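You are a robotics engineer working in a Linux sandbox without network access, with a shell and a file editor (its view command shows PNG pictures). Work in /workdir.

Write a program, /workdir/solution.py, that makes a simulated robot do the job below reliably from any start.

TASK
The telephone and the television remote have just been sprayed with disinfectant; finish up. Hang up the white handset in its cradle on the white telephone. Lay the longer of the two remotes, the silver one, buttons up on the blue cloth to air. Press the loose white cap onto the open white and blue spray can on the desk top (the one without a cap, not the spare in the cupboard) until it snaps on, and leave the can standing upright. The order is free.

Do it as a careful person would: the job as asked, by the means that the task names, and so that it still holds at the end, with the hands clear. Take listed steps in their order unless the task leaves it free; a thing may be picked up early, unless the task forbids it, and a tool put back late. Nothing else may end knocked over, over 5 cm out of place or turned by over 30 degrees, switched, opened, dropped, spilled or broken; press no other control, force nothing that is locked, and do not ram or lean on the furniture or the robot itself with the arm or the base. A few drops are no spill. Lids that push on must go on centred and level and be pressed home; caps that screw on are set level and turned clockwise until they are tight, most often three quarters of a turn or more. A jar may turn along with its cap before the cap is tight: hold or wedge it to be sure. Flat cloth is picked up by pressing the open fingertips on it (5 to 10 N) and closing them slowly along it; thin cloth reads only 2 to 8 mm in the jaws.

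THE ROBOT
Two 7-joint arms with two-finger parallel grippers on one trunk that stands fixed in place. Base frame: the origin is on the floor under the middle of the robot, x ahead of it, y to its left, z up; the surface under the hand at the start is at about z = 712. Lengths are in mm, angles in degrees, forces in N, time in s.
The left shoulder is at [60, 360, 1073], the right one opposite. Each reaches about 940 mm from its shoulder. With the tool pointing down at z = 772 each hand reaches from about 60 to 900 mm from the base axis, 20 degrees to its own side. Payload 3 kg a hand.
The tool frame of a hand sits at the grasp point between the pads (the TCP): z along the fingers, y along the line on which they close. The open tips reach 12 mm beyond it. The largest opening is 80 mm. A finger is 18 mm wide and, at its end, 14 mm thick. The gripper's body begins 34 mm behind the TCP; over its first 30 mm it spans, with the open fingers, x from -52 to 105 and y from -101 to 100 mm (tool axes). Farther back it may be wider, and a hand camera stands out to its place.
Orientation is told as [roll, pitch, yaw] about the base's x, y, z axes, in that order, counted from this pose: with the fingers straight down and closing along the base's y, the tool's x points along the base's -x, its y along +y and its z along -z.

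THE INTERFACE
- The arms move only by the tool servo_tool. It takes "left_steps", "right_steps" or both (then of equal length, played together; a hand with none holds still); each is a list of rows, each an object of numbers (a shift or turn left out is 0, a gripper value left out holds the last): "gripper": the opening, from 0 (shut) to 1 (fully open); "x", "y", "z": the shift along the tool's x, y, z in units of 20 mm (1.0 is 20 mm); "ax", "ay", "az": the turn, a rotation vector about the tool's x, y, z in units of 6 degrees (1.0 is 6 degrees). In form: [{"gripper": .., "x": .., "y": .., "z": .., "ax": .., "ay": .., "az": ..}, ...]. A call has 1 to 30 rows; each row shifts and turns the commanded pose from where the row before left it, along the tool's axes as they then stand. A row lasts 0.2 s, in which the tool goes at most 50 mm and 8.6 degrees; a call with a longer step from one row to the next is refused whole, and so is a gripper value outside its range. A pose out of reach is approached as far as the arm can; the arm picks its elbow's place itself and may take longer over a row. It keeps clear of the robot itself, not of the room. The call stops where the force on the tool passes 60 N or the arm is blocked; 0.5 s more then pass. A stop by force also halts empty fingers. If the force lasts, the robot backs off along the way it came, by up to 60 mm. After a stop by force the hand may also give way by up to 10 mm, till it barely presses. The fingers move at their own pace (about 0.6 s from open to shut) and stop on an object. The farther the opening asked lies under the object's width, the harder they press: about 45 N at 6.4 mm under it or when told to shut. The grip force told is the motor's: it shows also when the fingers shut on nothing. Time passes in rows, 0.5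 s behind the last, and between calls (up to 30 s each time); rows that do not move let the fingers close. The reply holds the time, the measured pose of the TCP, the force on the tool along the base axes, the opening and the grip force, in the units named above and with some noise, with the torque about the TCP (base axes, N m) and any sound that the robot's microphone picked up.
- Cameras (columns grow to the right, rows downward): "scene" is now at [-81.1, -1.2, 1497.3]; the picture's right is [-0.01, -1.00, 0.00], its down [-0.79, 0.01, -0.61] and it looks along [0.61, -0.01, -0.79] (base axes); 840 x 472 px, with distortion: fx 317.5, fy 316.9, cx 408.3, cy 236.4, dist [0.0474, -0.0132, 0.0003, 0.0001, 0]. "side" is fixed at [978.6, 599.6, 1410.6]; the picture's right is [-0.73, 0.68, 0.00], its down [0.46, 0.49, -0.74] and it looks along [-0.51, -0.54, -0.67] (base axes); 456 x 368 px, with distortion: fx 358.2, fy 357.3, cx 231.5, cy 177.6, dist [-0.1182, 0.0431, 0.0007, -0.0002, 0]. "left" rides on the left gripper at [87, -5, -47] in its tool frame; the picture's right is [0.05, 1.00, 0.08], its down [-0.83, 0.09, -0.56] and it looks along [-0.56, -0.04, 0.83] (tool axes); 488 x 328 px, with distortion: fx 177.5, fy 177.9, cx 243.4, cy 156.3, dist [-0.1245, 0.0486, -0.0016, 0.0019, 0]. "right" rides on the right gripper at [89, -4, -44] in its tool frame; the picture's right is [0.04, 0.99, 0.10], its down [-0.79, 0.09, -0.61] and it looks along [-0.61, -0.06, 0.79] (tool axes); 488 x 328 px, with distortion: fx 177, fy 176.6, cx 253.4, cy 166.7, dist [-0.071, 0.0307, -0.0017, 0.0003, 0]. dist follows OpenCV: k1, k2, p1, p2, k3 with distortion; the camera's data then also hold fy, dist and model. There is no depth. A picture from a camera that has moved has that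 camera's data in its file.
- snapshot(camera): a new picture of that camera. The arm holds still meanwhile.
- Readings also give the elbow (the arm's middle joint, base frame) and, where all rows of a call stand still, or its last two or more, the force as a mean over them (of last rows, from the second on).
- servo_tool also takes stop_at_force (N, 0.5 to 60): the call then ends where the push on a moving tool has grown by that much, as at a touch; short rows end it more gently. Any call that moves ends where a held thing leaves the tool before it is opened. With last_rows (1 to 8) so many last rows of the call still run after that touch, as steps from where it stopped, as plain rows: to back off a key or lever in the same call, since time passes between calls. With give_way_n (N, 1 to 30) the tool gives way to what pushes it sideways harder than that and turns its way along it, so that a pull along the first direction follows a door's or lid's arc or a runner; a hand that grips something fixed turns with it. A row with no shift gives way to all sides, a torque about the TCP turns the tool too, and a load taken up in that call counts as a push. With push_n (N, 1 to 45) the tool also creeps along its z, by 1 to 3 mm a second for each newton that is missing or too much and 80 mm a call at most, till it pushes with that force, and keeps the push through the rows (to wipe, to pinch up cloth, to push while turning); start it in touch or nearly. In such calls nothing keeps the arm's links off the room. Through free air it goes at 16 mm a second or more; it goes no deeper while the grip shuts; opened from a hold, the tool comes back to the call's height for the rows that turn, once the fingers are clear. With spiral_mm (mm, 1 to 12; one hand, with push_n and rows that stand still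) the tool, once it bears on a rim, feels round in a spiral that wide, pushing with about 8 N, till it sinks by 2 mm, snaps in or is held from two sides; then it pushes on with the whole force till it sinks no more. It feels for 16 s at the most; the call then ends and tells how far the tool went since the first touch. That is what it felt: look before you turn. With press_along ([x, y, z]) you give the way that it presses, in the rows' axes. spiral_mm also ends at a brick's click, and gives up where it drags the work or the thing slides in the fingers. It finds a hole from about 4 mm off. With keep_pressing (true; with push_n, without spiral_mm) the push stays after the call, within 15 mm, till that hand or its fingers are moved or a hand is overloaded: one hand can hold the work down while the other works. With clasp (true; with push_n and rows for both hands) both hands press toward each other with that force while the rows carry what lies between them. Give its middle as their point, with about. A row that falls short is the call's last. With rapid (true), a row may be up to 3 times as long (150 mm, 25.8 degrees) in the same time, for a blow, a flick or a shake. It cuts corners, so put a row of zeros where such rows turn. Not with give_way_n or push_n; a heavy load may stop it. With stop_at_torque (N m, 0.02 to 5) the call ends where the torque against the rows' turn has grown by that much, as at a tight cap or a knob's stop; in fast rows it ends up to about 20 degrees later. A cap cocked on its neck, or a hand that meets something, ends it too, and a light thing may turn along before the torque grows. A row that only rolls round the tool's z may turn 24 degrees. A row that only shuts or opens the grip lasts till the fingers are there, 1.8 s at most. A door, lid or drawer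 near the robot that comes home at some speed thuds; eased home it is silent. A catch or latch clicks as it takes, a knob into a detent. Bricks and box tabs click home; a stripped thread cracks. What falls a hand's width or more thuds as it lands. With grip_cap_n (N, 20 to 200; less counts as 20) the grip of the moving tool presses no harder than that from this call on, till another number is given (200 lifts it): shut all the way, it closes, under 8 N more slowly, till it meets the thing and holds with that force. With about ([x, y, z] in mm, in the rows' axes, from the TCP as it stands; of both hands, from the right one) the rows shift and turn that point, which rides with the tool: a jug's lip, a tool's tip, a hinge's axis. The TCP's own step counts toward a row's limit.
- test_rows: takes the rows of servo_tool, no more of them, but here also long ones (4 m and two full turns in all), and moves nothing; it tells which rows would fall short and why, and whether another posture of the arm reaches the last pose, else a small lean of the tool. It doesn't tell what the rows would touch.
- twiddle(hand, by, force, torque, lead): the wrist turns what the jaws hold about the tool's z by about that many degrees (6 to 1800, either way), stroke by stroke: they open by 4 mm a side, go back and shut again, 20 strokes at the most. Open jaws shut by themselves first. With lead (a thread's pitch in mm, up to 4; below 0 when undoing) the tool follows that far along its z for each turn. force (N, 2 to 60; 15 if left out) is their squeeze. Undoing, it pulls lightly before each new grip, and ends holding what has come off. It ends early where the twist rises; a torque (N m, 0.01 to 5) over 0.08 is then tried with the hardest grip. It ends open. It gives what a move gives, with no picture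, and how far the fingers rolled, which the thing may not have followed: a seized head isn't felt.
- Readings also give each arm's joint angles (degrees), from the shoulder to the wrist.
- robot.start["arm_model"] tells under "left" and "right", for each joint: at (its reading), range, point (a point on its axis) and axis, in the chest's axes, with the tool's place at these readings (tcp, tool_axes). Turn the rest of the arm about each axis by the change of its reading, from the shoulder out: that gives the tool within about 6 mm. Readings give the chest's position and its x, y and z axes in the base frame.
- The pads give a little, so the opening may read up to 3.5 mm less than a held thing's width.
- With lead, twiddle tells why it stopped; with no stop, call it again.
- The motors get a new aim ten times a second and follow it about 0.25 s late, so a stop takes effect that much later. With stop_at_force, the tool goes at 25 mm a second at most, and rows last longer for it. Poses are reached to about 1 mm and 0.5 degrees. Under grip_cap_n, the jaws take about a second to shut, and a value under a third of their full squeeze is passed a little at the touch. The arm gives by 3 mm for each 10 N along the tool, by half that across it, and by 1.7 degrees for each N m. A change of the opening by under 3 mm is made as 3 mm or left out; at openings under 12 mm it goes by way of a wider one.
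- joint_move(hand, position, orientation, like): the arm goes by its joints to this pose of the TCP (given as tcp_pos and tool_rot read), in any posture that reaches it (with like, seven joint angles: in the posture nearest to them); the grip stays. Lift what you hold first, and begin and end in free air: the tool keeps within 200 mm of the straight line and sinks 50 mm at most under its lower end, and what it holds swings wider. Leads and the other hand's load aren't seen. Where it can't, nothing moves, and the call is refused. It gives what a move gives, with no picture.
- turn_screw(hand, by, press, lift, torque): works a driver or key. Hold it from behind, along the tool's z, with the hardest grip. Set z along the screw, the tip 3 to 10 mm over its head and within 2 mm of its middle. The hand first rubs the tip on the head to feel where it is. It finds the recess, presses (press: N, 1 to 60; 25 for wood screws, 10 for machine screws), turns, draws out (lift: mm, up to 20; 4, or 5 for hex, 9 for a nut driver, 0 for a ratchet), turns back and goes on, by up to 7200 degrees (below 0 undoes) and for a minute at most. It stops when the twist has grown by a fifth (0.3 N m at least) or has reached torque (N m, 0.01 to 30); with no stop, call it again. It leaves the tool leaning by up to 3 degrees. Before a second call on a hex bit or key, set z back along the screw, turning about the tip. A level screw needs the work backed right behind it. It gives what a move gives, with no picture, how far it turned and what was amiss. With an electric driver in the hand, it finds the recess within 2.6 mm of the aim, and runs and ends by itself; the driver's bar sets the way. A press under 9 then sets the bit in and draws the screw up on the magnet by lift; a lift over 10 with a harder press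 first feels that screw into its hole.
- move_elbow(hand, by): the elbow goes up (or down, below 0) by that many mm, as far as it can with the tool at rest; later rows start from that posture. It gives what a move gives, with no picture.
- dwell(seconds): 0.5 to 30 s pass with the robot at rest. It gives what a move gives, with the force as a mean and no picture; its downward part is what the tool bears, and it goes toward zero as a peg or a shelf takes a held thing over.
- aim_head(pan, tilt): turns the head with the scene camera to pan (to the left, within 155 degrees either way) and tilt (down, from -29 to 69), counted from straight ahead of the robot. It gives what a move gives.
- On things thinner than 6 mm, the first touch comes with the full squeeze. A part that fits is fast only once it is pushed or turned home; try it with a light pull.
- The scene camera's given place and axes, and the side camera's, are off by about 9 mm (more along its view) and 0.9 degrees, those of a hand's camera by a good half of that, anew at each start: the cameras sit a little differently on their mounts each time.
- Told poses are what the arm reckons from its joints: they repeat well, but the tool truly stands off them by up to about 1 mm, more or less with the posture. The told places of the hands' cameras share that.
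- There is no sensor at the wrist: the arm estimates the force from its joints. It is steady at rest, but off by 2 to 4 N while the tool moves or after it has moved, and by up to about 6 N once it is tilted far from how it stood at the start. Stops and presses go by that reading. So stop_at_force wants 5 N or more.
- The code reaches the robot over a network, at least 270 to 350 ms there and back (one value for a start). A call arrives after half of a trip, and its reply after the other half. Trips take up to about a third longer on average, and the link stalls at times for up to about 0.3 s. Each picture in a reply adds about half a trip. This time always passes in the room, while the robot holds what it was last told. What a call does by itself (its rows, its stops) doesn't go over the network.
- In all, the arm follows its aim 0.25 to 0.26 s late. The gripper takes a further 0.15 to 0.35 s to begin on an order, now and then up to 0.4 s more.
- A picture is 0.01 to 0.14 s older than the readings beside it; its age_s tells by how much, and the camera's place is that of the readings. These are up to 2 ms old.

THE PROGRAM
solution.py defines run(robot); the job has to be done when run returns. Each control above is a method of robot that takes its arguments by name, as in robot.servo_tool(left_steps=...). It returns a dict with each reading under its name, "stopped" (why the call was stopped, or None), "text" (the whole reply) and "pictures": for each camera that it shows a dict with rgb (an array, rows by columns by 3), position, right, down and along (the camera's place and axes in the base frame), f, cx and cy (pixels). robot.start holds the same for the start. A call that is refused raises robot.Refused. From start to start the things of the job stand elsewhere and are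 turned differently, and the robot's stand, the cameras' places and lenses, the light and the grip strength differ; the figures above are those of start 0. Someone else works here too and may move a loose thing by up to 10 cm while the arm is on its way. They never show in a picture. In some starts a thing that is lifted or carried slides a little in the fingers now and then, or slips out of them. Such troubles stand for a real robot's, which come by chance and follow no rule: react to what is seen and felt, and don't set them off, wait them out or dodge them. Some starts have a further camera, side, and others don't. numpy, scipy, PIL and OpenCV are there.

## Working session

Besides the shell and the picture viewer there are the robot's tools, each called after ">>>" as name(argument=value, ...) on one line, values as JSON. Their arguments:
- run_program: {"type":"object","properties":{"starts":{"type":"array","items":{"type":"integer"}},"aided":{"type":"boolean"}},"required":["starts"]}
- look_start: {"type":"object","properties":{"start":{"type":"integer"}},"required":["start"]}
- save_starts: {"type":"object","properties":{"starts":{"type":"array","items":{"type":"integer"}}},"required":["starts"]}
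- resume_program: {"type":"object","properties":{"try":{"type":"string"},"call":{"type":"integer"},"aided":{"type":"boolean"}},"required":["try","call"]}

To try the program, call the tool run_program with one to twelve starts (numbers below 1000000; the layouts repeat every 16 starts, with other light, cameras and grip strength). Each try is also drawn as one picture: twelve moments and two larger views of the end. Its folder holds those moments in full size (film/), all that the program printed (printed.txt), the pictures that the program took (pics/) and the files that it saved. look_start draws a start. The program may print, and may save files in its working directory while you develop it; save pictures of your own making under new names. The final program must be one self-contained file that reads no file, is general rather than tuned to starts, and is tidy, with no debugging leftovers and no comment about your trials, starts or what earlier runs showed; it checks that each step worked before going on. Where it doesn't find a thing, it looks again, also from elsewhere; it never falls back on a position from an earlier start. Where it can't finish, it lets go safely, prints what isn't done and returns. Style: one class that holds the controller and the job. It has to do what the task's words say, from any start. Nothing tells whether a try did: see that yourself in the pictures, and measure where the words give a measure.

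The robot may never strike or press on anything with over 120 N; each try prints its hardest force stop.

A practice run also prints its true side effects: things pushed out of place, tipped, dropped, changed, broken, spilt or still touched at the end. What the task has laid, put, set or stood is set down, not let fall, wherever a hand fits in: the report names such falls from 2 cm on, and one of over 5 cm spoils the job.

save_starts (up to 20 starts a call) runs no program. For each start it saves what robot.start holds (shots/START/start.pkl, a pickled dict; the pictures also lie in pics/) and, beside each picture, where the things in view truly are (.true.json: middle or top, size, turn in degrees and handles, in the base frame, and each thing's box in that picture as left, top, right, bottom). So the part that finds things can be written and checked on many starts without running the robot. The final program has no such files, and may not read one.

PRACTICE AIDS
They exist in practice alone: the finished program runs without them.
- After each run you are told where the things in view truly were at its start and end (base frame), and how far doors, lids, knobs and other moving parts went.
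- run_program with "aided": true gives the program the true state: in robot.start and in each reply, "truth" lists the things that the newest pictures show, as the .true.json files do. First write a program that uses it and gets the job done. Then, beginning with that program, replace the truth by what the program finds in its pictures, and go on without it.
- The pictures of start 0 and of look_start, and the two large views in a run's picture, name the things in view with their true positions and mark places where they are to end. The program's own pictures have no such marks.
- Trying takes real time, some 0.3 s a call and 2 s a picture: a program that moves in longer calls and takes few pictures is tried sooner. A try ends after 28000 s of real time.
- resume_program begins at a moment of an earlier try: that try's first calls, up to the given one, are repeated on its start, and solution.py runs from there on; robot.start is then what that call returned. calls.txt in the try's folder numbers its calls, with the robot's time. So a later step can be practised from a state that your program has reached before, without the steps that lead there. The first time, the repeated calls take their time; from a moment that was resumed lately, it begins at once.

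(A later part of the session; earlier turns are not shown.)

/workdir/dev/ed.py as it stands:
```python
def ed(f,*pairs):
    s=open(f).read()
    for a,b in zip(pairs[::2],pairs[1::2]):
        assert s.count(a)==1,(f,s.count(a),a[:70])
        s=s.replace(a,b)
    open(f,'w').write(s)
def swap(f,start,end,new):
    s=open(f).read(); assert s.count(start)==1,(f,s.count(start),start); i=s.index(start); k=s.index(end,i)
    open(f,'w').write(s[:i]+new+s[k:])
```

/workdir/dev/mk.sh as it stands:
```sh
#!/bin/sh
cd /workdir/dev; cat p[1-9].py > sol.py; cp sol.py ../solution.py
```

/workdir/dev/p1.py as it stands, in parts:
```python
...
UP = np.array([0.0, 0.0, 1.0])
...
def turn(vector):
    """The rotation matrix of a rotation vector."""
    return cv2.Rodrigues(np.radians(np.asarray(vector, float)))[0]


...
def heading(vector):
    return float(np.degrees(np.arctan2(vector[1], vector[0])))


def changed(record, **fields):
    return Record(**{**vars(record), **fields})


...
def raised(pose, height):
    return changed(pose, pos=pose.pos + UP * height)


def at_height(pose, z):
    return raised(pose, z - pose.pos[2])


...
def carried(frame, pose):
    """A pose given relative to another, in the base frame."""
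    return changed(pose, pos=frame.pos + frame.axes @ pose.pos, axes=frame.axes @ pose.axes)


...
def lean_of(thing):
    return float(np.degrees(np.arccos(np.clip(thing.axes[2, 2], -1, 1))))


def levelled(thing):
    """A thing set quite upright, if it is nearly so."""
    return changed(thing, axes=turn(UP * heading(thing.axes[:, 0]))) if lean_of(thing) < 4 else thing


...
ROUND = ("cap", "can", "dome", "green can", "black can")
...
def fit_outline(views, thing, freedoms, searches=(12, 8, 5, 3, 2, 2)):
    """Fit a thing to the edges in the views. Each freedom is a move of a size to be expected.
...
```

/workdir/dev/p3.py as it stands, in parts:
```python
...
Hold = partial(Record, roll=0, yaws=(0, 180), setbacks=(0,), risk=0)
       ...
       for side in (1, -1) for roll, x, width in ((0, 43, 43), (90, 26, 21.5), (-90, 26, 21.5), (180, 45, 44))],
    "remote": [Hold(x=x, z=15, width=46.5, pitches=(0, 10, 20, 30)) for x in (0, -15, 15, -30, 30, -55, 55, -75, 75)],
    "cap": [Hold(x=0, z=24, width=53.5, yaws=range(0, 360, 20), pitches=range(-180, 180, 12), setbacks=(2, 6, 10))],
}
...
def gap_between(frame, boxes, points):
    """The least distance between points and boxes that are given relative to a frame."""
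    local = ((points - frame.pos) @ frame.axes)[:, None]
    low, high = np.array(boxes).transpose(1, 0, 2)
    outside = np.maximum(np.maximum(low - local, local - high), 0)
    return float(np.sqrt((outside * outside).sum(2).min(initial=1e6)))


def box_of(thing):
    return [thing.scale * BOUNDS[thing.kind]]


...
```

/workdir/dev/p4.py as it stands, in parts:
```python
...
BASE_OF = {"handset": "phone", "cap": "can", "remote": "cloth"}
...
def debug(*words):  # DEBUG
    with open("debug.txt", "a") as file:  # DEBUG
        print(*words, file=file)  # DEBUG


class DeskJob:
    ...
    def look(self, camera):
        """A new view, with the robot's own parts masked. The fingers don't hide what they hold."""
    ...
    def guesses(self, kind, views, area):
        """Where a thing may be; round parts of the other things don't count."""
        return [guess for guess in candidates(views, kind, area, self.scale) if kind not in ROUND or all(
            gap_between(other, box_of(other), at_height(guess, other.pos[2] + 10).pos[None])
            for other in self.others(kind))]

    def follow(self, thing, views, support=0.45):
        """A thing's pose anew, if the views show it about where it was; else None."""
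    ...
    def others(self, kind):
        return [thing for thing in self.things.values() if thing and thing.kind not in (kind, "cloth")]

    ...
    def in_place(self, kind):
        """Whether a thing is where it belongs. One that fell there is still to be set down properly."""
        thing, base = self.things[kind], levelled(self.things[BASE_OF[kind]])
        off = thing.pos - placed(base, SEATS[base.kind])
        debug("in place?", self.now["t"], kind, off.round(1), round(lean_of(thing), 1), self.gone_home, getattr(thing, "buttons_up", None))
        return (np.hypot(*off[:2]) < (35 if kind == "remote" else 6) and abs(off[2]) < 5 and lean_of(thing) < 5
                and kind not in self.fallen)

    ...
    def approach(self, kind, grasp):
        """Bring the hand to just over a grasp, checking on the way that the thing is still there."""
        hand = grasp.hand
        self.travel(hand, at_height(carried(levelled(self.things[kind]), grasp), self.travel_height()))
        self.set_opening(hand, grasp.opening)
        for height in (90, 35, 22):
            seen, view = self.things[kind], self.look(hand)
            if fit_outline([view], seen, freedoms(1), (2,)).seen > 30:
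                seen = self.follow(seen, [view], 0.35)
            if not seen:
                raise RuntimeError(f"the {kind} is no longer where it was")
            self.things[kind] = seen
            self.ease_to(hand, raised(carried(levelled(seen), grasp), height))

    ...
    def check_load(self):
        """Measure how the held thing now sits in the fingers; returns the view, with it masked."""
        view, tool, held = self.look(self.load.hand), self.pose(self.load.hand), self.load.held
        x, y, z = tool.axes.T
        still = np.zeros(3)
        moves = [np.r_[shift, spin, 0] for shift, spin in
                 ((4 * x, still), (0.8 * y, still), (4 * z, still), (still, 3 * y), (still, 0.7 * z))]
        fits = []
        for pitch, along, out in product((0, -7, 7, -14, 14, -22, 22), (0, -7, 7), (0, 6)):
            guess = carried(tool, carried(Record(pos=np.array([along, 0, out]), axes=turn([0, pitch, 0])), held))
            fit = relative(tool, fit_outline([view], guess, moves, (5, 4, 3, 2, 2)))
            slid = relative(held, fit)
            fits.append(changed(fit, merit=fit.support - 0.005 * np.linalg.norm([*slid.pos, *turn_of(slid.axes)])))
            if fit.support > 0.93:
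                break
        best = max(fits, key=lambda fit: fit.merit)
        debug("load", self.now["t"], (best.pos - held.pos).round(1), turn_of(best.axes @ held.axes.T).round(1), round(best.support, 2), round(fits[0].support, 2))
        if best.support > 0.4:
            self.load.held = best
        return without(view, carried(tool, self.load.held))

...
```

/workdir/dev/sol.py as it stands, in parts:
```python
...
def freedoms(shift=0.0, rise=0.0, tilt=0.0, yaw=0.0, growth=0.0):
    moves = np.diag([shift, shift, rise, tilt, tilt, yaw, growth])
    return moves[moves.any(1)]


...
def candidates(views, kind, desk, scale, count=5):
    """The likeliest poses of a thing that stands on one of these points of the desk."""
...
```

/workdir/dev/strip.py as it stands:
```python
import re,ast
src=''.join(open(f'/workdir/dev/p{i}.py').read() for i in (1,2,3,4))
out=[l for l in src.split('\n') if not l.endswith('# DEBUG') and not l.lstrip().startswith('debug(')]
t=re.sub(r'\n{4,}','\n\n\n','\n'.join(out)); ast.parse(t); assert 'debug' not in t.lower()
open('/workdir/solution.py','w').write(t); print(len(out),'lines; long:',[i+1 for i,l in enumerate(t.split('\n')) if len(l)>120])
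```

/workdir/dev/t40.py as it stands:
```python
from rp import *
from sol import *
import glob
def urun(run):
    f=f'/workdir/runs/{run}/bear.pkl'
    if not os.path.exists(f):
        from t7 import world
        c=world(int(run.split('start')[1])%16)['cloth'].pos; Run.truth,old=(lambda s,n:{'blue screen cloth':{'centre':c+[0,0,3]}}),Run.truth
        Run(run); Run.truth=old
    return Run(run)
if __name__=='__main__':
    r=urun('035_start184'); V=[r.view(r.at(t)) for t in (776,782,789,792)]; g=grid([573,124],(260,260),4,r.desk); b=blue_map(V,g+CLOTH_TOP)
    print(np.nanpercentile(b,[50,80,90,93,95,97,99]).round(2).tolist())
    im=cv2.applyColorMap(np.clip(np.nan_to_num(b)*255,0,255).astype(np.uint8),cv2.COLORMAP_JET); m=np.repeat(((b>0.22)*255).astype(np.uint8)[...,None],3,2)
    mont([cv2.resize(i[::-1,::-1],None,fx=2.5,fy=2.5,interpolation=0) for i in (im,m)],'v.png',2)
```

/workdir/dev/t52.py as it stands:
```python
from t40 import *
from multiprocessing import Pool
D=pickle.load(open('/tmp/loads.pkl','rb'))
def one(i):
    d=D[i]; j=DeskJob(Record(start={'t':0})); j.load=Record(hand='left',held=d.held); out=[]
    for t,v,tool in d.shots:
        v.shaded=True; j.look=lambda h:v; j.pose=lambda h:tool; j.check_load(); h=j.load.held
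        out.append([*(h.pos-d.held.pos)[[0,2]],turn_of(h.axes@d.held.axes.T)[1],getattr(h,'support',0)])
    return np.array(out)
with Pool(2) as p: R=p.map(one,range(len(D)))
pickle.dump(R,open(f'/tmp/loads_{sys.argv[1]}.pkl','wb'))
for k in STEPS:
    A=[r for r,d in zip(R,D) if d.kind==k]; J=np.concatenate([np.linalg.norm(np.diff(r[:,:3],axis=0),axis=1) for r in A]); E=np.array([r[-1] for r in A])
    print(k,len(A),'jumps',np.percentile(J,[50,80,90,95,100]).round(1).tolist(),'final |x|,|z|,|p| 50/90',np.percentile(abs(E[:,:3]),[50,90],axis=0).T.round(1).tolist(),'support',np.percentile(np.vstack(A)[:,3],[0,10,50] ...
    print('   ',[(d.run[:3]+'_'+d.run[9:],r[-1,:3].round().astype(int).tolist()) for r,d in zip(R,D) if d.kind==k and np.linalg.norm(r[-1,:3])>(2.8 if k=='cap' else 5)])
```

```bash
cd /workdir/dev && cat > e1.py <<'EOF'
from ed import *
ed('p1.py','''    """A thing set quite upright, if it is nearly so."""
    return changed(thing, axes=turn(UP * heading(thing.axes[:, 0]))) if lean_of(thing) < 4 else thing
''','''    """A thing set quite upright, if it is nearly so. The narrow remote's outline tells little about its roll."""
    limit = 10 if thing.kind == "remote" and abs(thing.axes[2, 0]) < 0.06 else 4
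    return changed(thing, axes=turn(UP * heading(thing.axes[:, 0]))) if lean_of(thing) < limit else thing
''')
ed('p3.py','''    "remote": [Hold(x=x, z=15, width=46.5, pitches=(0, 10, 20, 30)) for x in (0, -15, 15, -30, 30, -55, 55, -75, 75)],
''','''    "remote": [Hold(x=x, z=16.5, width=46.5, pitches=(0, 10, 20, 30)) for x in (0, -15, 15, -30, 30, -55, 55, -75, 75)],
''')
ed('p4.py','''        """Where a thing may be; round parts of the other things don't count."""
        return [guess for guess in candidates(views, kind, area, self.scale) if kind not in ROUND or all(
            gap_between(other, box_of(other), at_height(guess, other.pos[2] + 10).pos[None])
            for other in self.others(kind))]
''','''        """Where a thing may be, leaving out the places of other things that could pass for it."""
        alike = [other for other in self.others(kind) if kind in ROUND or (kind, other.kind) == ("remote", "handset")]
        return [guess for guess in candidates(views, kind, area, self.scale) if all(
            gap_between(other, box_of(other), at_height(guess, other.pos[2] + 10).pos[None]) for other in alike)]
''','''        thing, base = self.things[kind], levelled(self.things[BASE_OF[kind]])
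        off =''','''        thing, base = levelled(self.things[kind]), levelled(self.things[BASE_OF[kind]])
        off =''','''            seen, view = self.things[kind], self.look(hand)
            if fit_outline([view], seen, freedoms(1), (2,)).seen > 30:
                seen = self.follow(seen, [view], 0.35)
''','''            seen, view = levelled(self.things[kind]), self.look(hand)
            if fit_outline([view], seen, freedoms(1), (2,)).seen > 30:
                seen = self.follow(seen, [view], 0.3)
''','''raised(carried(levelled(seen), grasp), height))''','''raised(carried(seen, grasp), height))''')
EOF
python e1.py && cd .. && sh dev/mk.sh && cd dev && time python t52.py base
```

```text
handset 41 jumps [0.5, 0.8, 1.5, 3.5, 8.0] final |x|,|z|,|p| 50/90 [[0.5, 2.2], [1.1, 3.5], [0.4, 4.2]] support [0.5, 0.64, 0.75]
    [('015_12', [-3, 4, -3]), ('016_15', [-12, 3, -6]), ('016_8', [6, 5, 6]), ('020_129', [-2, 3, -11]), ('035_162', [2, 5, 2]), ('036_200', [7, 5, 5]), ('039_225', [-2, 3, -4])]
cap 47 jumps [0.4, 0.7, 1.4, 1.9, 6.8] final |x|,|z|,|p| 50/90 [[0.6, 1.8], [0.5, 1.2], [0.5, 3.7]] support [0.51, 0.64, 0.83]
    [('016_11', [2, -2, 3]), ('016_15', [2, 0, 4]), ('016_3', [-2, 0, -4]), ('020_138', [2, -1, 4]), ('038_219', [-2, 0, -4]), ('039_213', [2, 0, 4]), ('039_219', [-3, 0, -5]), ('039_221', [1, 1, 3])]
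remote 36 jumps [0.3, 1.0, 2.8, 3.5, 5.4] final |x|,|z|,|p| 50/90 [[1.5, 5.6], [1.1, 5.8], [1.3, 3.6]] support [0.53, 0.7, 0.86]
    [('015_14', [-6, -1, -1]), ('016_8', [-4, 2, 3]), ('020_129', [-7, 9, -4]), ('020_130', [7, 1, 1]), ('020_132', [5, -1, -1]), ('020_134', [-1, 5, 7]), ('020_135', [1, 5, 1]), ('020_140', [4, 9, 3]), ('035_184', [6, 6, 3]), ('035_184', [-5, 0, -2]), ('036_200', [-3, 2, 3]), ('038_219', [2, 4, 6]), ('039_219', [1, 4, 4]), ('039_225', [-6, 10, -3]), ('039_226', [-5, 4, 2])]
real	3m14.544s
user	6m15.704s
sys	0m2.793s
```

```bash
cd /workdir/dev && cp p4.py p4.v39 && cat > e2.py <<'EOF'
from ed import *
ed('p4.py','''        best = max(fits, key=lambda fit: fit.merit)
        debug("load"''','''        best = max(fits, key=lambda fit: fit.merit + 0.06 * (fit is fits[0]))
        debug("load"''')
EOF
python e2.py && cd .. && sh dev/mk.sh && cd dev && time python t52.py first
```

```text
handset 41 jumps [0.4, 0.6, 0.9, 2.6, 7.8] final |x|,|z|,|p| 50/90 [[0.6, 2.3], [1.2, 3.5], [0.3, 4.2]] support [0.49, 0.63, 0.74]
    [('015_12', [-3, 4, -3]), ('016_15', [-12, 4, -6]), ('016_8', [6, 5, 6]), ('020_129', [-2, 3, -11]), ('035_162', [2, 5, 2]), ('036_200', [7, 4, 5]), ('039_225', [-2, 3, -4])]
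cap 47 jumps [0.3, 0.4, 0.5, 0.6, 1.8] final |x|,|z|,|p| 50/90 [[0.4, 0.8], [0.5, 1.2], [0.2, 0.5]] support [0.5, 0.62, 0.82]
    []
remote 36 jumps [0.3, 0.4, 1.0, 3.5, 5.4] final |x|,|z|,|p| 50/90 [[0.4, 5.3], [0.9, 5.7], [1.4, 3.6]] support [0.53, 0.69, 0.85]
    [('020_129', [-7, 9, -4]), ('020_130', [7, 1, 1]), ('020_132', [5, -1, -1]), ('020_134', [1, 5, 7]), ('020_140', [4, 9, 3]), ('035_184', [6, 6, 3]), ('038_219', [2, 4, 6]), ('039_219', [1, 4, 4]), ('039_225', [-6, 10, -3])]
real	3m17.293s
user	6m22.052s
sys	0m2.839s
```

```bash
cd /workdir && sh dev/mk.sh && python dev/strip.py && cp solution.py dev/final_b.py && python -m pyflakes solution.py 2>&1 | head; md5sum solution.py
```

```text
1611 lines; long: []
python3.13: No module named pyflakes
43b922269b2ef72a200cf3ee66916a81  solution.py
```

>>> run_program(starts=[231,232,233,234,235,236,237,238,239,240,241,242])

```text
start 231: the program ran to its end; ended at 456 s after 222 calls; force stops 0; side effects: none; picture: runs/040_start231/film.png
truly, at the start (base frame, mm): telephone handset middle [743.0, -84.0, 805.0], turned -35.0 degrees; telephone cradle top [768.0, 200.0, 817.0], turned -88.0 degrees; television remote middle [442.0, -341.0, 794.0], turned -156.0 degrees; blue screen cloth middle [462.0, 22.0, 786.0], its own corners [[542.0, 108.0, 786.0], [381.0, 101.0, 785.0], [388.0, -57.0, 785.0], [546.0, -51.0, 785.0]], 100% lying open; disinfectant spray can middle [796.0, -264.0, 869.0], turned -69.0 degrees; green fogger cap middle [548.0, -131.0, 920.0], turned 171.0 degrees; stereo power button middle [555.0, 597.0, 875.0], slid to -0.0 (shut 0.0, open 2.0); stereo tuning knob middle [569.0, 657.0, 886.0], turned to 0.0 degrees (shut 0.0, open 270.0); stereo source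 button middle [588.0, 598.0, 875.0], slid to -0.0 (shut 0.0, open 2.0); green fogger can middle [548.0, -131.0, 850.0], turned 171.0 degrees; disinfectant spray button middle [796.0, -264.0, 967.0], slid to -0.0 (shut 0.0, open 3.0); stereo remote back button middle [443.0, -246.0, 804.0], slid to -0.0 (shut 0.0, open 1.0); stereo remote next track button middle [441.0, -225.0, 804.0], slid to -0.0 (shut 0.0, open 1.0); stereo remote play button middle [423.0, -249.0, 804.0], slid to -0.0 (shut 0.0, open 1.0); stereo remote stop button middle [420.0, -228.0, 804.0], slid to -0.0 (shut 0.0, open 1.0); stereo remote power button middle [399.0, -241.0, 804.0], slid to -0.0 (shut 0.0, open 1.0)
truly, at the end (base frame, mm): telephone handset middle [768.0, 197.0, 840.0], turned -87.0 degrees; telephone cradle top [768.0, 200.0, 817.0], turned -88.0 degrees; television remote middle [463.0, 20.0, 799.0], turned -150.0 degrees; blue screen cloth middle [462.0, 22.0, 785.0], its own corners [[542.0, 108.0, 786.0], [381.0, 102.0, 785.0], [388.0, -57.0, 786.0], [546.0, -51.0, 785.0]], 100% lying open; disinfectant spray can middle [797.0, -263.0, 869.0], turned -69.0 degrees; black cleaner cap middle [544.0, -613.0, 954.0], turned 177.0 degrees; stereo power button middle [555.0, 597.0, 875.0], slid to -0.0 (shut 0.0, open 2.0); stereo tuning knob middle [569.0, 657.0, 886.0], turned to 0.0 degrees (shut 0.0, open 270.0); black screen cleaner can middle [544.0, -613.0, 862.0], turned 177.0 degrees; stereo source button middle [588.0, 598.0, 875.0], slid to -0.0 (shut 0.0, open 2.0); card case lid middle [544.0, -495.0, 793.0], turned to -0.0 degrees (shut 0.0, open 115.0); metal card case middle [544.0, -496.0, 787.0], turned -126.0 degrees; black memory stick middle [585.0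, -594.0, 787.0], turned -176.0 degrees
truly, parts that move: stereo power button slides from 0 (shut) to 2 (open) mm: -0 at the start, -0 to -0 on the way, -0 at the end; stereo tuning knob turns from 0 (shut) to 270 (open) degrees: 0 at the start, 0 to 0 on the way, 0 at the end; stereo source button slides from 0 (shut) to 2 (open) mm: -0 at the start, -0 to -0 on the way, -0 at the end; disinfectant spray button slides from 0 (shut) to 3 (open) mm: -0 at the start, -0 to -0 on the way, -0 at the end; stereo remote back button slides from 0 (shut) to 1 (open) mm: -0 at the start, -0 to -0 on the way, -0 at the end; stereo remote next track button slides from 0 (shut) to 1 (open) mm: -0 at the start, -0 to -0 on the way, -0 at the end; stereo remote play button slides from 0 (shut) to 1 (open) mm: -0 at the start, -0 to -0 on the way, -0 at the end; stereo remote stop button slides from 0 (shut) to 1 (open) mm: -0 at the start, -0 to -0 on the way, -0 at the end
All done.

start 232: the program ran to its end; ended at 1064 s after 474 calls; force stops 0; side effects: spray was pushed out of place; picture: runs/040_start232/film.png
truly, at the start (base frame, mm): telephone handset middle [840.0, -147.0, 826.0], turned 166.0 degrees; telephone cradle top [897.0, 290.0, 838.0], turned -91.0 degrees; television remote middle [548.0, -255.0, 814.0], turned -159.0 degrees; blue screen cloth middle [573.0, 124.0, 806.0], its own corners [[659.0, 208.0, 806.0], [494.0, 210.0, 805.0], [492.0, 46.0, 805.0], [655.0, 44.0, 805.0]], 100% lying open; disinfectant spray can middle [725.0, -180.0, 892.0], turned -172.0 degrees; disinfectant spray button middle [725.0, -180.0, 993.0], slid to -0.0 (shut 0.0, open 3.0); green fogger cap middle [651.0, -47.0, 944.0], turned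 -114.0 degrees; television remote channel down button middle [500.0, -260.0, 828.0], slid to -0.0 (shut 0.0, open 2.0); television remote number three button middle [523.0, -248.0, 828.0], slid to -0.0 (shut 0.0, open 2.0); television remote channel up button middle [481.0, -267.0, 828.0], slid to -0.0 (shut 0.0, open 2.0); television remote number six button middle [542.0, -241.0, 828.0], slid to -0.0 (shut 0.0, open 2.0); television remote mute button middle [456.0, -275.0, 828.0], slid to -0.0 (shut 0.0, open 2.0); television remote volume down button middle [508.0, -282.0, 828.0], slid to -0.0 (shut 0.0, open 2.0); television remote number five button middle [548.0, -255.0, 828.0], slid to -0.0 (shut 0.0, open 2.0); television remote volume up button middle [489.0, -289.0, 828.0], slid to -0.0 (shut 0.0, open 2.0); television remote number nine button middle [562.0, -233.0, 828.0], slid to -0.0 (shut 0.0, open 2.0)
truly, at the end (base frame, mm): telephone handset middle [896.0, 289.0, 862.0], turned -91.0 degrees; telephone cradle top [897.0, 290.0, 838.0], turned -91.0 degrees; television remote middle [572.0, 122.0, 820.0], turned 165.0 degrees; blue screen cloth middle [573.0, 124.0, 805.0], its own corners [[655.0, 207.0, 805.0], [494.0, 209.0, 805.0], [492.0, 46.0, 805.0], [655.0, 44.0, 805.0]], 100% lying open; disinfectant spray can middle [716.0, -242.0, 892.0], turned -172.0 degrees; black cleaner cap middle [623.0, -534.0, 980.0], turned 174.0 degrees; black screen cleaner can middle [623.0, -534.0, 884.0], turned 174.0 degrees; keyboard tick key middle [363.0, -709.0, 730.0], slid to -0.0 (shut 0.0, open 4.0); keyboard tab key middle [343.0, -712.0, 729.0], slid to -0.0 (shut 0.0, open 4.0); keyboard esc key middle [390.0, -710.0, 732.0], slid to -0.0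 (shut 0.0, open 4.0); keyboard caps key middle [322.0, -714.0, 727.0], slid to -0.0 (shut 0.0, open 4.0); keyboard one key middle [362.0, -729.0, 730.0], slid to -0.0 (shut 0.0, open 4.0); keyboard shift key middle [301.0, -718.0, 726.0], slid to -0.0 (shut 0.0, open 4.0); keyboard control key middle [282.0, -706.0, 724.0], slid to -0.0 (shut 0.0, open 4.0); keyboard q key middle [341.0, -738.0, 729.0], slid to -0.0 (shut 0.0, open 4.0); keyboard a key middle [320.0, -742.0, 727.0], slid to -0.0 (shut 0.0, open 4.0)
truly, parts that move: disinfectant spray button slides from 0 (shut) to 3 (open) mm: -0 at the start, -0 to -0 on the way, -0 at the end; television remote channel down button slides from 0 (shut) to 2 (open) mm: -0 at the start, -0 to -0 on the way, -0 at the end; television remote number three button slides from 0 (shut) to 2 (open) mm: -0 at the start, -0 to -0 on the way, -0 at the end; television remote channel up button slides from 0 (shut) to 2 (open) mm: -0 at the start, -0 to -0 on the way, -0 at the end; television remote number six button slides from 0 (shut) to 2 (open) mm: -0 at the start, -0 to -0 on the way, -0 at the end; television remote mute button slides from 0 (shut) to 2 (open) mm: -0 at the start, -0 to -0 on the way, -0 at the end; television remote volume down button slides from 0 (shut) to 2 (open) mm: -0 at the start, -0 to -0 on the way, -0 at the end; television remote number five button slides from 0 (shut) to 2 (open) mm: -0 at the start, -0 to -0 on the way, -0 at the end
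Trouble: the right hand met something on its way
Trouble: the right hand met something on its way
Trouble: the right hand met something on its way
Trouble: the right hand met something on its way
All done.

start 233: the program ran to its end; ended at 565 s after 262 calls; force stops 0; side effects: none; picture: runs/040_start233/film.png
truly, at the start (base frame, mm): telephone handset middle [808.0, -52.0, 792.0], turned 136.0 degrees; telephone cradle top [868.0, 236.0, 805.0], turned -93.0 degrees; television remote middle [511.0, -287.0, 781.0], turned -1.0 degrees; blue screen cloth middle [553.0, 87.0, 773.0], its own corners [[638.0, 164.0, 773.0], [480.0, 171.0, 773.0], [473.0, 15.0, 773.0], [630.0, 8.0, 772.0]], 100% lying open; disinfectant spray can middle [920.0, -298.0, 856.0], turned 90.0 degrees; green fogger cap middle [604.0, -83.0, 906.0], turned 166.0 degrees; green fogger can middle [604.0, -83.0, 837.0], turned 166.0 degrees; white spray cap middle [491.0, -58.0, 793.0], turned 177.0 degrees; black cleaner cap middle [582.0, -544.0, 940.0], turned 172.0 degrees; television remote volume down button middle [556.0, -276.0, 794.0], slid to -0.0 (shut 0.0, open 1.0); television remote volume up button middle [575.0, -276.0, 794.0], slid to -0.0 (shut 0.0, open 1.0); television remote channel down button middle [555.0, -299.0, 794.0], slid to -0.0 (shut 0.0, open 1.0); television remote channel up button middle [575.0, -299.0, 794.0], slid to -0.0 (shut 0.0, open 1.0); television remote number nine button middle [491.0, -301.0, 794.0], slid to -0.0 (shut 0.0, open 1.0); television remote number zero button middle [472.0, -286.0, 794.0], slid to -0.0 (shut 0.0, open 1.0); stereo remote back button middle [504.0, -175.0, 791.0], slid to -0.0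 (shut 0.0, open 1.0)
truly, at the end (base frame, mm): telephone handset middle [866.0, 236.0, 827.0], turned -93.0 degrees; telephone cradle top [868.0, 236.0, 805.0], turned -93.0 degrees; television remote middle [559.0, 90.0, 787.0], turned 43.0 degrees; blue screen cloth middle [553.0, 87.0, 773.0], its own corners [[638.0, 164.0, 772.0], [480.0, 171.0, 773.0], [473.0, 15.0, 772.0], [630.0, 8.0, 772.0]], 100% lying open; disinfectant spray can middle [920.0, -297.0, 856.0], turned 90.0 degrees; black cleaner cap middle [582.0, -544.0, 940.0], turned 172.0 degrees; black screen cleaner can middle [582.0, -544.0, 848.0], turned 172.0 degrees
truly, parts that move: television remote volume down button slides from 0 (shut) to 1 (open) mm: -0 at the start, -0 to -0 on the way, -0 at the end; television remote volume up button slides from 0 (shut) to 1 (open) mm: -0 at the start, -0 to -0 on the way, -0 at the end; television remote channel down button slides from 0 (shut) to 1 (open) mm: -0 at the start, -0 to -0 on the way, -0 at the end; television remote channel up button slides from 0 (shut) to 1 (open) mm: -0 at the start, -0 to -0 on the way, -0 at the end; television remote number nine button slides from 0 (shut) to 1 (open) mm: -0 at the start, -0 to -0 on the way, -0 at the end; television remote number zero button slides from 0 (shut) to 1 (open) mm: -0 at the start, -0 to -0 on the way, -0 at the end; stereo remote back button slides from 0 (shut) to 1 (open) mm: -0 at the start, -0 to -0 on the way, -0 at the end; television remote last channel button slides from 0 (shut) to 1 (open) mm: -0 at the start, -0 to -0 on the way, -0 at the end
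All done.

start 234: the program ran to its end; ended at 479 s after 227 calls; force stops 0; side effects: none; picture: runs/040_start234/film.png
truly, at the start (base frame, mm): telephone handset middle [659.0, 146.0, 748.0], turned -61.0 degrees; telephone cradle top [667.0, 356.0, 759.0], turned -88.0 degrees; television remote middle [368.0, -198.0, 738.0], turned 177.0 degrees; blue screen cloth middle [381.0, 192.0, 730.0], its own corners [[455.0, 272.0, 730.0], [306.0, 266.0, 729.0], [312.0, 118.0, 729.0], [459.0, 123.0, 729.0]], 100% lying open; disinfectant spray can middle [623.0, -30.0, 808.0], turned -158.0 degrees; disinfectant spray button middle [623.0, -30.0, 899.0], slid to -0.0 (shut 0.0, open 2.0); black cleaner cap middle [456.0, -400.0, 887.0], turned 177.0 degrees; green fogger cap middle [438.0, 43.0, 855.0], turned -117.0 degrees; telephone redial key middle [619.0, 291.0, 761.0], slid to -0.0 (shut 0.0, open 2.0); telephone flash key middle [620.0, 260.0, 761.0], slid to -0.0 (shut 0.0, open 2.0); coiled handset cord middle [514.0, 216.0, 738.0]; telephone star key middle [646.0, 296.0, 761.0], slid to -0.0 (shut 0.0, open 2.0); television remote last channel button middle [426.0, -201.0, 750.0], slid to -0.0 (shut 0.0, open 1.0); telephone number zero key middle [647.0, 276.0, 761.0], slid to -0.0 (shut 0.0, open 2.0); telephone hash key middle [647.0, 256.0, 761.0], slid to -0.0 (shut 0.0, open 2.0); television remote number zero button middle [404.0, -200.0, 750.0], slid to -0.0 (shut 0.0, open 1.0)
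truly, at the end (base frame, mm): telephone handset middle [667.0, 356.0, 781.0], turned -88.0 degrees; telephone cradle top [667.0, 356.0, 759.0], turned -88.0 degrees; television remote middle [371.0, 197.0, 742.0], turned 165.0 degrees; blue screen cloth middle [381.0, 192.0, 730.0], its own corners [[448.0, 271.0, 728.0], [306.0, 265.0, 729.0], [312.0, 118.0, 729.0], [459.0, 124.0, 729.0]], 99% lying open; disinfectant spray can middle [622.0, -35.0, 808.0], turned -160.0 degrees; black cleaner cap middle [456.0, -400.0, 887.0], turned 177.0 degrees; stereo power button middle [468.0, 727.0, 814.0], slid to -0.0 (shut 0.0, open 2.0); stereo source button middle [499.0, 728.0, 814.0], slid to -0.0 (shut 0.0, open 2.0); stereo tuning knob middle [482.0, 783.0, 824.0], turned to 0.0 degrees (shut 0.0, open 270.0); black screen cleaner can middle [456.0, -400.0, 801.0], turned 177.0 degrees; second binder clip lever middle [502.0, -613.0, 750.0], turned to -0.0 degrees (shut 0.0, open 38.0); binder clip middle [501.0, -607.0, 739.0], turned 8.0 degrees
truly, parts that move: disinfectant spray button slides from 0 (shut) to 2 (open) mm: -0 at the start, -0 to -0 on the way, -0 at the end; telephone redial key slides from 0 (shut) to 2 (open) mm: -0 at the start, -0 to -0 on the way, -0 at the end; telephone flash key slides from 0 (shut) to 2 (open) mm: -0 at the start, -0 to -0 on the way, -0 at the end; telephone star key slides from 0 (shut) to 2 (open) mm: -0 at the start, -0 to -0 on the way, -0 at the end; television remote last channel button slides from 0 (shut) to 1 (open) mm: -0 at the start, -0 to -0 on the way, -0 at the end; telephone number zero key slides from 0 (shut) to 2 (open) mm: -0 at the start, -0 to -0 on the way, -0 at the end; telephone hash key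 slides from 0 (shut) to 2 (open) mm: -0 at the start, -0 to -0 on the way, -0 at the end; television remote number zero button slides from 0 (shut) to 1 (open) mm: -0 at the start, -0 to -0 on the way, -0 at the end
All done.

start 235: the program ran to its end; ended at 503 s after 224 calls; force stops 0; side effects: none; picture: runs/040_start235/film.png
truly, at the start (base frame, mm): telephone handset middle [757.0, -57.0, 740.0], turned 105.0 degrees; telephone cradle top [759.0, 191.0, 751.0], turned -96.0 degrees; television remote middle [353.0, -327.0, 730.0], turned 74.0 degrees; blue screen cloth middle [457.0, 66.0, 722.0], its own corners [[540.0, 135.0, 722.0], [392.0, 148.0, 721.0], [378.0, 2.0, 721.0], [525.0, -12.0, 721.0]], 100% lying open; disinfectant spray can middle [787.0, -194.0, 800.0], turned -42.0 degrees; black cleaner cap middle [454.0, -527.0, 878.0], turned 169.0 degrees; black screen cleaner can middle [454.0, -527.0, 792.0], turned 169.0 degrees; card case lid middle [468.0, -419.0, 729.0], turned to -0.0 degrees (shut 0.0, open 115.0); disinfectant spray button middle [787.0, -194.0, 890.0], slid to -0.0 (shut 0.0, open 2.0); telephone star key middle [731.0, 134.0, 753.0], slid to -0.0 (shut 0.0, open 2.0); telephone flash key middle [701.0, 102.0, 753.0], slid to -0.0 (shut 0.0, open 2.0); metal card case middle [469.0, -420.0, 723.0], turned -134.0 degrees; telephone number seven key middle [750.0, 132.0, 753.0], slid to -0.0 (shut 0.0, open 2.0); green fogger cap middle [514.0, -89.0, 846.0], turned -145.0 degrees; order sheet middle [616.0, -443.0, 719.0], its own corners [[729.0, -315.0, 719.0], [520.0, -302.0, 719.0], [503.0, -571.0, 719.0], [712.0, -584.0, 719.0]], 100% lying open; telephone hash key middle [727.0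, 95.0, 753.0], slid to -0.0 (shut 0.0, open 2.0)
truly, at the end (base frame, mm): telephone handset middle [759.0, 192.0, 773.0], turned -98.0 degrees; telephone cradle top [759.0, 191.0, 751.0], turned -96.0 degrees; television remote middle [456.0, 66.0, 734.0], turned 39.0 degrees; blue screen cloth middle [457.0, 66.0, 722.0], its own corners [[541.0, 136.0, 721.0], [392.0, 150.0, 722.0], [377.0, 0.0, 721.0], [525.0, -11.0, 721.0]], 100% lying open; disinfectant spray can middle [788.0, -194.0, 800.0], turned -42.0 degrees; black cleaner cap middle [454.0, -527.0, 878.0], turned 169.0 degrees; black screen cleaner can middle [454.0, -527.0, 792.0], turned 169.0 degrees; stereo power button middle [611.0, 582.0, 805.0], slid to -0.0 (shut 0.0, open 2.0)
truly, parts that move: card case lid turns from 0 (shut) to 115 (open) degrees: -0 at the start, -0 to -0 on the way, -0 at the end; disinfectant spray button slides from 0 (shut) to 2 (open) mm: -0 at the start, -0 to -0 on the way, -0 at the end; telephone star key slides from 0 (shut) to 2 (open) mm: -0 at the start, -0 to -0 on the way, -0 at the end; telephone flash key slides from 0 (shut) to 2 (open) mm: -0 at the start, -0 to -0 on the way, -0 at the end; telephone number seven key slides from 0 (shut) to 2 (open) mm: -0 at the start, -0 to -0 on the way, -0 at the end; telephone hash key slides from 0 (shut) to 2 (open) mm: -0 at the start, -0 to -0 on the way, -0 at the end; television remote channel down button slides from 0 (shut) to 1 (open) mm: -0 at the start, -0 to -0 on the way, -0 at the end; television remote channel up button slides from 0 (shut) to 1 (open) mm: -0 at the start, -0 to -0 on the way, -0 at the end
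All done.

start 236: the program ran to its end; ended at 601 s after 282 calls; force stops 0; side effects: none; picture: runs/040_start236/film.png
truly, at the start (base frame, mm): telephone handset middle [844.0, 89.0, 799.0], turned 127.0 degrees; telephone cradle top [944.0, 336.0, 812.0], turned -95.0 degrees; television remote middle [555.0, -198.0, 788.0], turned 180.0 degrees; blue screen cloth middle [619.0, 196.0, 780.0], its own corners [[708.0, 271.0, 780.0], [548.0, 284.0, 779.0], [536.0, 125.0, 779.0], [694.0, 113.0, 779.0]], 100% lying open; disinfectant spray can middle [892.0, -122.0, 864.0], turned 79.0 degrees; television remote channel down button middle [510.0, -186.0, 801.0], slid to -0.0 (shut 0.0, open 1.0); television remote channel up button middle [491.0, -186.0, 801.0], slid to -0.0 (shut 0.0, open 1.0); television remote volume down button middle [510.0, -209.0, 801.0], slid to -0.0 (shut 0.0, open 1.0); television remote volume up button middle [490.0, -209.0, 801.0], slid to -0.0 (shut 0.0, open 1.0); television remote mute button middle [466.0, -185.0, 801.0], slid to -0.0 (shut 0.0, open 1.0); television remote power button middle [465.0, -210.0, 801.0], slid to -0.0 (shut 0.0, open 1.0); black cleaner cap middle [626.0, -445.0, 949.0], turned 170.0 degrees; green fogger cap middle [669.0, 25.0, 915.0], turned -147.0 degrees; television remote last channel button middle [618.0, -198.0, 801.0], slid to -0.0 (shut 0.0, open 1.0); stereo remote back button middle [560.0, -72.0, 798.0], slid to -0.0 (shut 0.0, open 1.0); stereo remote play button middle [542.0, -62.0, 798.0], slid to -0.0 (shut 0.0, open 1.0)
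truly, at the end (base frame, mm): telephone handset middle [942.0, 337.0, 835.0], turned -95.0 degrees; telephone cradle top [944.0, 336.0, 812.0], turned -95.0 degrees; television remote middle [622.0, 197.0, 794.0], turned 131.0 degrees; blue screen cloth middle [619.0, 196.0, 780.0], its own corners [[705.0, 273.0, 780.0], [547.0, 284.0, 779.0], [536.0, 125.0, 780.0], [695.0, 113.0, 779.0]], 100% lying open; disinfectant spray can middle [894.0, -121.0, 864.0], turned 79.0 degrees; black cleaner cap middle [626.0, -445.0, 949.0], turned 170.0 degrees; keyboard tick key middle [363.0, -597.0, 707.0], slid to -0.0 (shut 0.0, open 4.0); keyboard one key middle [361.0, -617.0, 707.0], slid to -0.0 (shut 0.0, open 4.0); keyboard tab key middle [343.0, -599.0, 705.0], slid to -0.0 (shut 0.0, open 4.0); keyboard esc key middle [389.0, -600.0, 708.0], slid to -0.0 (shut 0.0, open 4.0); keyboard q key middle [340.0, -624.0, 705.0], slid to -0.0 (shut 0.0, open 4.0); keyboard two key middle [358.0, -636.0, 707.0], slid to -0.0 (shut 0.0, open 4.0); keyboard caps key middle [323.0, -599.0, 704.0], slid to -0.0 (shut 0.0, open 4.0); keyboard f one key middle [384.0, -640.0, 708.0], slid to -0.0 (shut 0.0, open 4.0); keyboard w key middle [337.0, -644.0, 705.0], slid to -0.0 (shut 0.0, open 4.0); keyboard a key middle [319.0, -626.0, 704.0], slid to -0.0 (shut 0.0, open 4.0)
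truly, parts that move: television remote channel down button slides from 0 (shut) to 1 (open) mm: -0 at the start, -0 to -0 on the way, -0 at the end; television remote channel up button slides from 0 (shut) to 1 (open) mm: -0 at the start, -0 to -0 on the way, -0 at the end; television remote volume down button slides from 0 (shut) to 1 (open) mm: -0 at the start, -0 to -0 on the way, -0 at the end; television remote volume up button slides from 0 (shut) to 1 (open) mm: -0 at the start, -0 to -0 on the way, -0 at the end; television remote mute button slides from 0 (shut) to 1 (open) mm: -0 at the start, -0 to -0 on the way, -0 at the end; television remote power button slides from 0 (shut) to 1 (open) mm: -0 at the start, -0 to -0 on the way, -0 at the end; television remote last channel button slides from 0 (shut) to 1 (open) mm: -0 at the start, -0 to -0 on the way, -0 at the end; stereo remote back button slides from 0 (shut) to 1 (open) mm: -0 at the start, -0 to -0 on the way, -0 at the end
All done.

start 237: the program ran to its end; ended at 443 s after 221 calls; force stops 0; side effects: none; picture: runs/040_start237/film.png
truly, at the start (base frame, mm): telephone handset middle [814.0, -15.0, 819.0], turned -80.0 degrees; telephone cradle top [789.0, 170.0, 831.0], turned -87.0 degrees; television remote middle [485.0, -400.0, 808.0], turned -168.0 degrees; blue screen cloth middle [484.0, -13.0, 799.0], its own corners [[562.0, 75.0, 800.0], [401.0, 65.0, 799.0], [410.0, -94.0, 799.0], [569.0, -85.0, 799.0]], 100% lying open; disinfectant spray can middle [823.0, -185.0, 884.0], turned -123.0 degrees; green fogger cap middle [555.0, -166.0, 935.0], turned -108.0 degrees; black cleaner cap middle [576.0, -650.0, 969.0], turned 178.0 degrees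; television remote number six button middle [482.0, -385.0, 821.0], slid to -0.0 (shut 0.0, open 1.0); television remote number three button middle [462.0, -390.0, 821.0], slid to -0.0 (shut 0.0, open 1.0); television remote number two button middle [465.0, -404.0, 821.0], slid to -0.0 (shut 0.0, open 1.0); television remote last channel button middle [546.0, -387.0, 821.0], slid to -0.0 (shut 0.0, open 1.0); coiled handset cord middle [614.0, 63.0, 809.0]; television remote channel down button middle [438.0, -398.0, 821.0], slid to -0.0 (shut 0.0, open 1.0); television remote volume down button middle [443.0, -420.0, 821.0], slid to -0.0 (shut 0.0, open 1.0); television remote channel up button middle [419.0, -402.0, 821.0], slid to -0.0 (shut 0.0, open 1.0); television remote volume up button middle [423.0, -424.0, 821.0], slid to -0.0 (shut 0.0, open 1.0)
truly, at the end (base frame, mm): telephone handset middle [786.0, 171.0, 854.0], turned -87.0 degrees; telephone cradle top [789.0, 170.0, 831.0], turned -87.0 degrees; television remote middle [486.0, -14.0, 813.0], turned -150.0 degrees; blue screen cloth middle [484.0, -13.0, 799.0], its own corners [[564.0, 72.0, 799.0], [403.0, 66.0, 799.0], [410.0, -94.0, 799.0], [569.0, -85.0, 799.0]], 100% lying open; disinfectant spray can middle [824.0, -183.0, 884.0], turned -122.0 degrees; black cleaner cap middle [576.0, -650.0, 969.0], turned 178.0 degrees; stereo power button middle [567.0, 567.0, 890.0], slid to -0.0 (shut 0.0, open 2.0); stereo tuning knob middle [581.0, 627.0, 901.0], turned to 0.0 degrees (shut 0.0, open 270.0); black screen cleaner can middle [576.0, -650.0, 876.0], turned 178.0 degrees; stereo source button middle [601.0, 568.0, 890.0], slid to -0.0 (shut 0.0, open 2.0); card case lid middle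 [574.0, -532.0, 806.0], turned to -0.0 degrees (shut 0.0, open 115.0); metal card case middle [575.0, -532.0, 800.0], turned -125.0 degrees
truly, parts that move: television remote number six button slides from 0 (shut) to 1 (open) mm: -0 at the start, -0 to -0 on the way, -0 at the end; television remote number three button slides from 0 (shut) to 1 (open) mm: -0 at the start, -0 to -0 on the way, -0 at the end; television remote number two button slides from 0 (shut) to 1 (open) mm: -0 at the start, -0 to -0 on the way, -0 at the end; television remote last channel button slides from 0 (shut) to 1 (open) mm: -0 at the start, -0 to -0 on the way, -0 at the end; television remote channel down button slides from 0 (shut) to 1 (open) mm: -0 at the start, -0 to -0 on the way, -0 at the end; television remote volume down button slides from 0 (shut) to 1 (open) mm: -0 at the start, -0 to -0 on the way, -0 at the end; television remote channel up button slides from 0 (shut) to 1 (open) mm: -0 at the start, -0 to -0 on the way, -0 at the end; television remote volume up button slides from 0 (shut) to 1 (open) mm: -0 at the start, -0 to -0 on the way, -0 at the end
All done.

start 238: the program ran to its end; ended at 604 s after 287 calls; force stops 0; side effects: none; picture: runs/040_start238/film.png
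truly, at the start (base frame, mm): telephone handset middle [774.0, 58.0, 819.0], turned 0.0 degrees; telephone cradle top [906.0, 370.0, 832.0], turned -89.0 degrees; television remote middle [579.0, -312.0, 808.0], turned 83.0 degrees; blue screen cloth middle [597.0, 194.0, 800.0], its own corners [[677.0, 280.0, 800.0], [516.0, 274.0, 799.0], [521.0, 114.0, 799.0], [681.0, 120.0, 799.0]], 100% lying open; disinfectant spray can middle [900.0, 7.0, 884.0], turned -96.0 degrees; green fogger cap middle [664.0, 31.0, 935.0], turned -112.0 degrees; television remote power button middle [577.0, -220.0, 821.0], slid to -0.0 (shut 0.0, open 1.0); television remote volume up button middle [575.0, -246.0, 821.0], slid to -0.0 (shut 0.0, open 1.0); television remote volume down button middle [572.0, -265.0, 821.0], slid to -0.0 (shut 0.0, open 1.0); television remote channel up button middle [598.0, -248.0, 821.0], slid to -0.0 (shut 0.0, open 1.0); television remote channel down button middle [595.0, -268.0, 821.0], slid to -0.0 (shut 0.0, open 1.0); black cleaner cap middle [674.0, -446.0, 970.0], turned 176.0 degrees; stereo remote back button middle [575.0, -71.0, 818.0], slid to -0.0 (shut 0.0, open 1.0); stereo remote play button middle [559.0, -58.0, 818.0], slid to -0.0 (shut 0.0, open 1.0); stereo remote next track button middle [589.0, -55.0, 818.0], slid to -0.0 (shut 0.0, open 1.0); stereo remote power button middle [548.0, -35.0, 818.0], slid to -0.0 (shut 0.0, open 1.0)
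truly, at the end (base frame, mm): telephone handset middle [905.0, 370.0, 855.0], turned -88.0 degrees; telephone cradle top [906.0, 370.0, 832.0], turned -89.0 degrees; television remote middle [592.0, 202.0, 814.0], turned 172.0 degrees; blue screen cloth middle [595.0, 200.0, 800.0], its own corners [[659.0, 295.0, 799.0], [508.0, 273.0, 800.0], [525.0, 112.0, 799.0], [686.0, 134.0, 799.0]], 100% lying open; disinfectant spray can middle [900.0, 7.0, 884.0], turned -96.0 degrees; black cleaner cap middle [674.0, -446.0, 970.0], turned 176.0 degrees; keyboard control key middle [348.0, -628.0, 721.0], slid to -0.0 (shut 0.0, open 4.0); keyboard shift key middle [368.0, -638.0, 722.0], slid to -0.0 (shut 0.0, open 4.0); keyboard caps key middle [388.0, -633.0, 723.0], slid to -0.0 (shut 0.0, open 4.0); keyboard fn key middle [348.0, -652.0, 721.0], slid to -0.0 (shut 0.0, open 4.0); keyboard tab key middle [408.0, -631.0, 725.0], slid to -0.0 (shut 0.0, open 4.0); keyboard a key middle [388.0, -661.0, 723.0], slid to -0.0 (shut 0.0, open 4.0); keyboard z key middle [368.0, -670.0, 722.0], slid to -0.0 (shut 0.0, open 4.0); keyboard tick key middle [428.0, -627.0, 726.0], slid to -0.0 (shut 0.0, open 4.0); keyboard q key middle [408.0, -656.0, 725.0], slid to -0.0 (shut 0.0, open 4.0); keyboard alt key middle [348.0, -677.0, 721.0], slid to -0.0 (shut 0.0, open 4.0)
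truly, parts that move: television remote power button slides from 0 (shut) to 1 (open) mm: -0 at the start, -0 to -0 on the way, -0 at the end; television remote volume up button slides from 0 (shut) to 1 (open) mm: -0 at the start, -0 to -0 on the way, -0 at the end; television remote volume down button slides from 0 (shut) to 1 (open) mm: -0 at the start, -0 to -0 on the way, -0 at the end; television remote channel up button slides from 0 (shut) to 1 (open) mm: -0 at the start, -0 to -0 on the way, -0 at the end; television remote channel down button slides from 0 (shut) to 1 (open) mm: -0 at the start, -0 to -0 on the way, -0 at the end; stereo remote back button slides from 0 (shut) to 1 (open) mm: -0 at the start, -0 to -0 on the way, -0 at the end; stereo remote play button slides from 0 (shut) to 1 (open) mm: -0 at the start, -0 to -0 on the way, -0 at the end; stereo remote next track button slides from 0 (shut) to 1 (open) mm: -0 at the start, -0 to -0 on the way, -0 at the end
All done.

start 239: the program ran to its end; ended at 477 s after 219 calls; force stops 0; side effects: none; picture: runs/040_start239/film.png
truly, at the start (base frame, mm): telephone handset middle [590.0, -100.0, 710.0], turned 0.0 degrees; telephone cradle top [687.0, 234.0, 721.0], turned -92.0 degrees; television remote middle [360.0, -238.0, 700.0], turned -173.0 degrees; blue screen cloth middle [403.0, 96.0, 693.0], its own corners [[480.0, 167.0, 693.0], [336.0, 172.0, 692.0], [332.0, 30.0, 692.0], [473.0, 25.0, 692.0]], 100% lying open; disinfectant spray can middle [691.0, -72.0, 768.0], turned 81.0 degrees; black cleaner cap middle [434.0, -474.0, 843.0], turned 173.0 degrees; order sheet middle [585.0, -384.0, 690.0], its own corners [[686.0, -255.0, 690.0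], [485.0, -254.0, 690.0], [484.0, -513.0, 690.0], [685.0, -514.0, 690.0]], 100% lying open; black screen cleaner can middle [434.0, -474.0, 761.0], turned 173.0 degrees; telephone redial key middle [637.0, 174.0, 722.0], slid to -0.0 (shut 0.0, open 2.0); telephone star key middle [663.0, 177.0, 722.0], slid to -0.0 (shut 0.0, open 2.0); telephone number zero key middle [663.0, 158.0, 722.0], slid to -0.0 (shut 0.0, open 2.0); telephone flash key middle [636.0, 144.0, 722.0], slid to -0.0 (shut 0.0, open 2.0); telephone number seven key middle [682.0, 177.0, 722.0], slid to -0.0 (shut 0.0, open 2.0); telephone number eight key middle [681.0, 157.0, 722.0], slid to -0.0 (shut 0.0, open 2.0); telephone hash key middle [662.0, 139.0, 722.0], slid to -0.0 (shut 0.0, open 2.0); disinfectant spray button middle [691.0, -72.0, 855.0], slid to -0.0 (shut 0.0, open 2.0)
truly, at the end (base frame, mm): telephone handset middle [685.0, 233.0, 742.0], turned -92.0 degrees; telephone cradle top [687.0, 234.0, 721.0], turned -92.0 degrees; television remote middle [401.0, 96.0, 705.0], turned 133.0 degrees; blue screen cloth middle [402.0, 97.0, 693.0], its own corners [[457.0, 171.0, 692.0], [336.0, 171.0, 692.0], [332.0, 30.0, 692.0], [474.0, 28.0, 692.0]], 96% lying open; disinfectant spray can middle [689.0, -72.0, 768.0], turned 81.0 degrees; black cleaner cap middle [434.0, -474.0, 843.0], turned 173.0 degrees; stereo power button middle [523.0, 601.0, 773.0], slid to -0.0 (shut 0.0, open 2.0); black screen cleaner can middle [434.0, -474.0, 761.0], turned 173.0 degrees; stereo tuning knob middle [540.0, 654.0, 783.0], turned to 0.0 degrees (shut 0.0, open 270.0); stereo source button middle [553.0, 600.0, 773.0], slid to -0.0 (shut 0.0, open 2.0)
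truly, parts that move: telephone redial key slides from 0 (shut) to 2 (open) mm: -0 at the start, -0 to -0 on the way, -0 at the end; telephone star key slides from 0 (shut) to 2 (open) mm: -0 at the start, -0 to -0 on the way, -0 at the end; telephone number zero key slides from 0 (shut) to 2 (open) mm: -0 at the start, -0 to -0 on the way, -0 at the end; telephone flash key slides from 0 (shut) to 2 (open) mm: -0 at the start, -0 to -0 on the way, -0 at the end; telephone number seven key slides from 0 (shut) to 2 (open) mm: -0 at the start, -0 to -0 on the way, -0 at the end; telephone number eight key slides from 0 (shut) to 2 (open) mm: -0 at the start, -0 to -0 on the way, -0 at the end; telephone hash key slides from 0 (shut) to 2 (open) mm: -0 at the start, -0 to -0 on the way, -0 at the end; disinfectant spray button slides from 0 (shut) to 2 (open) mm: -0 at the start, -0 to -0 on the way, -0 at the end
All done.

start 240: the program ran to its end; ended at 475 s after 223 calls; force stops 0; side effects: none; picture: runs/040_start240/film.png
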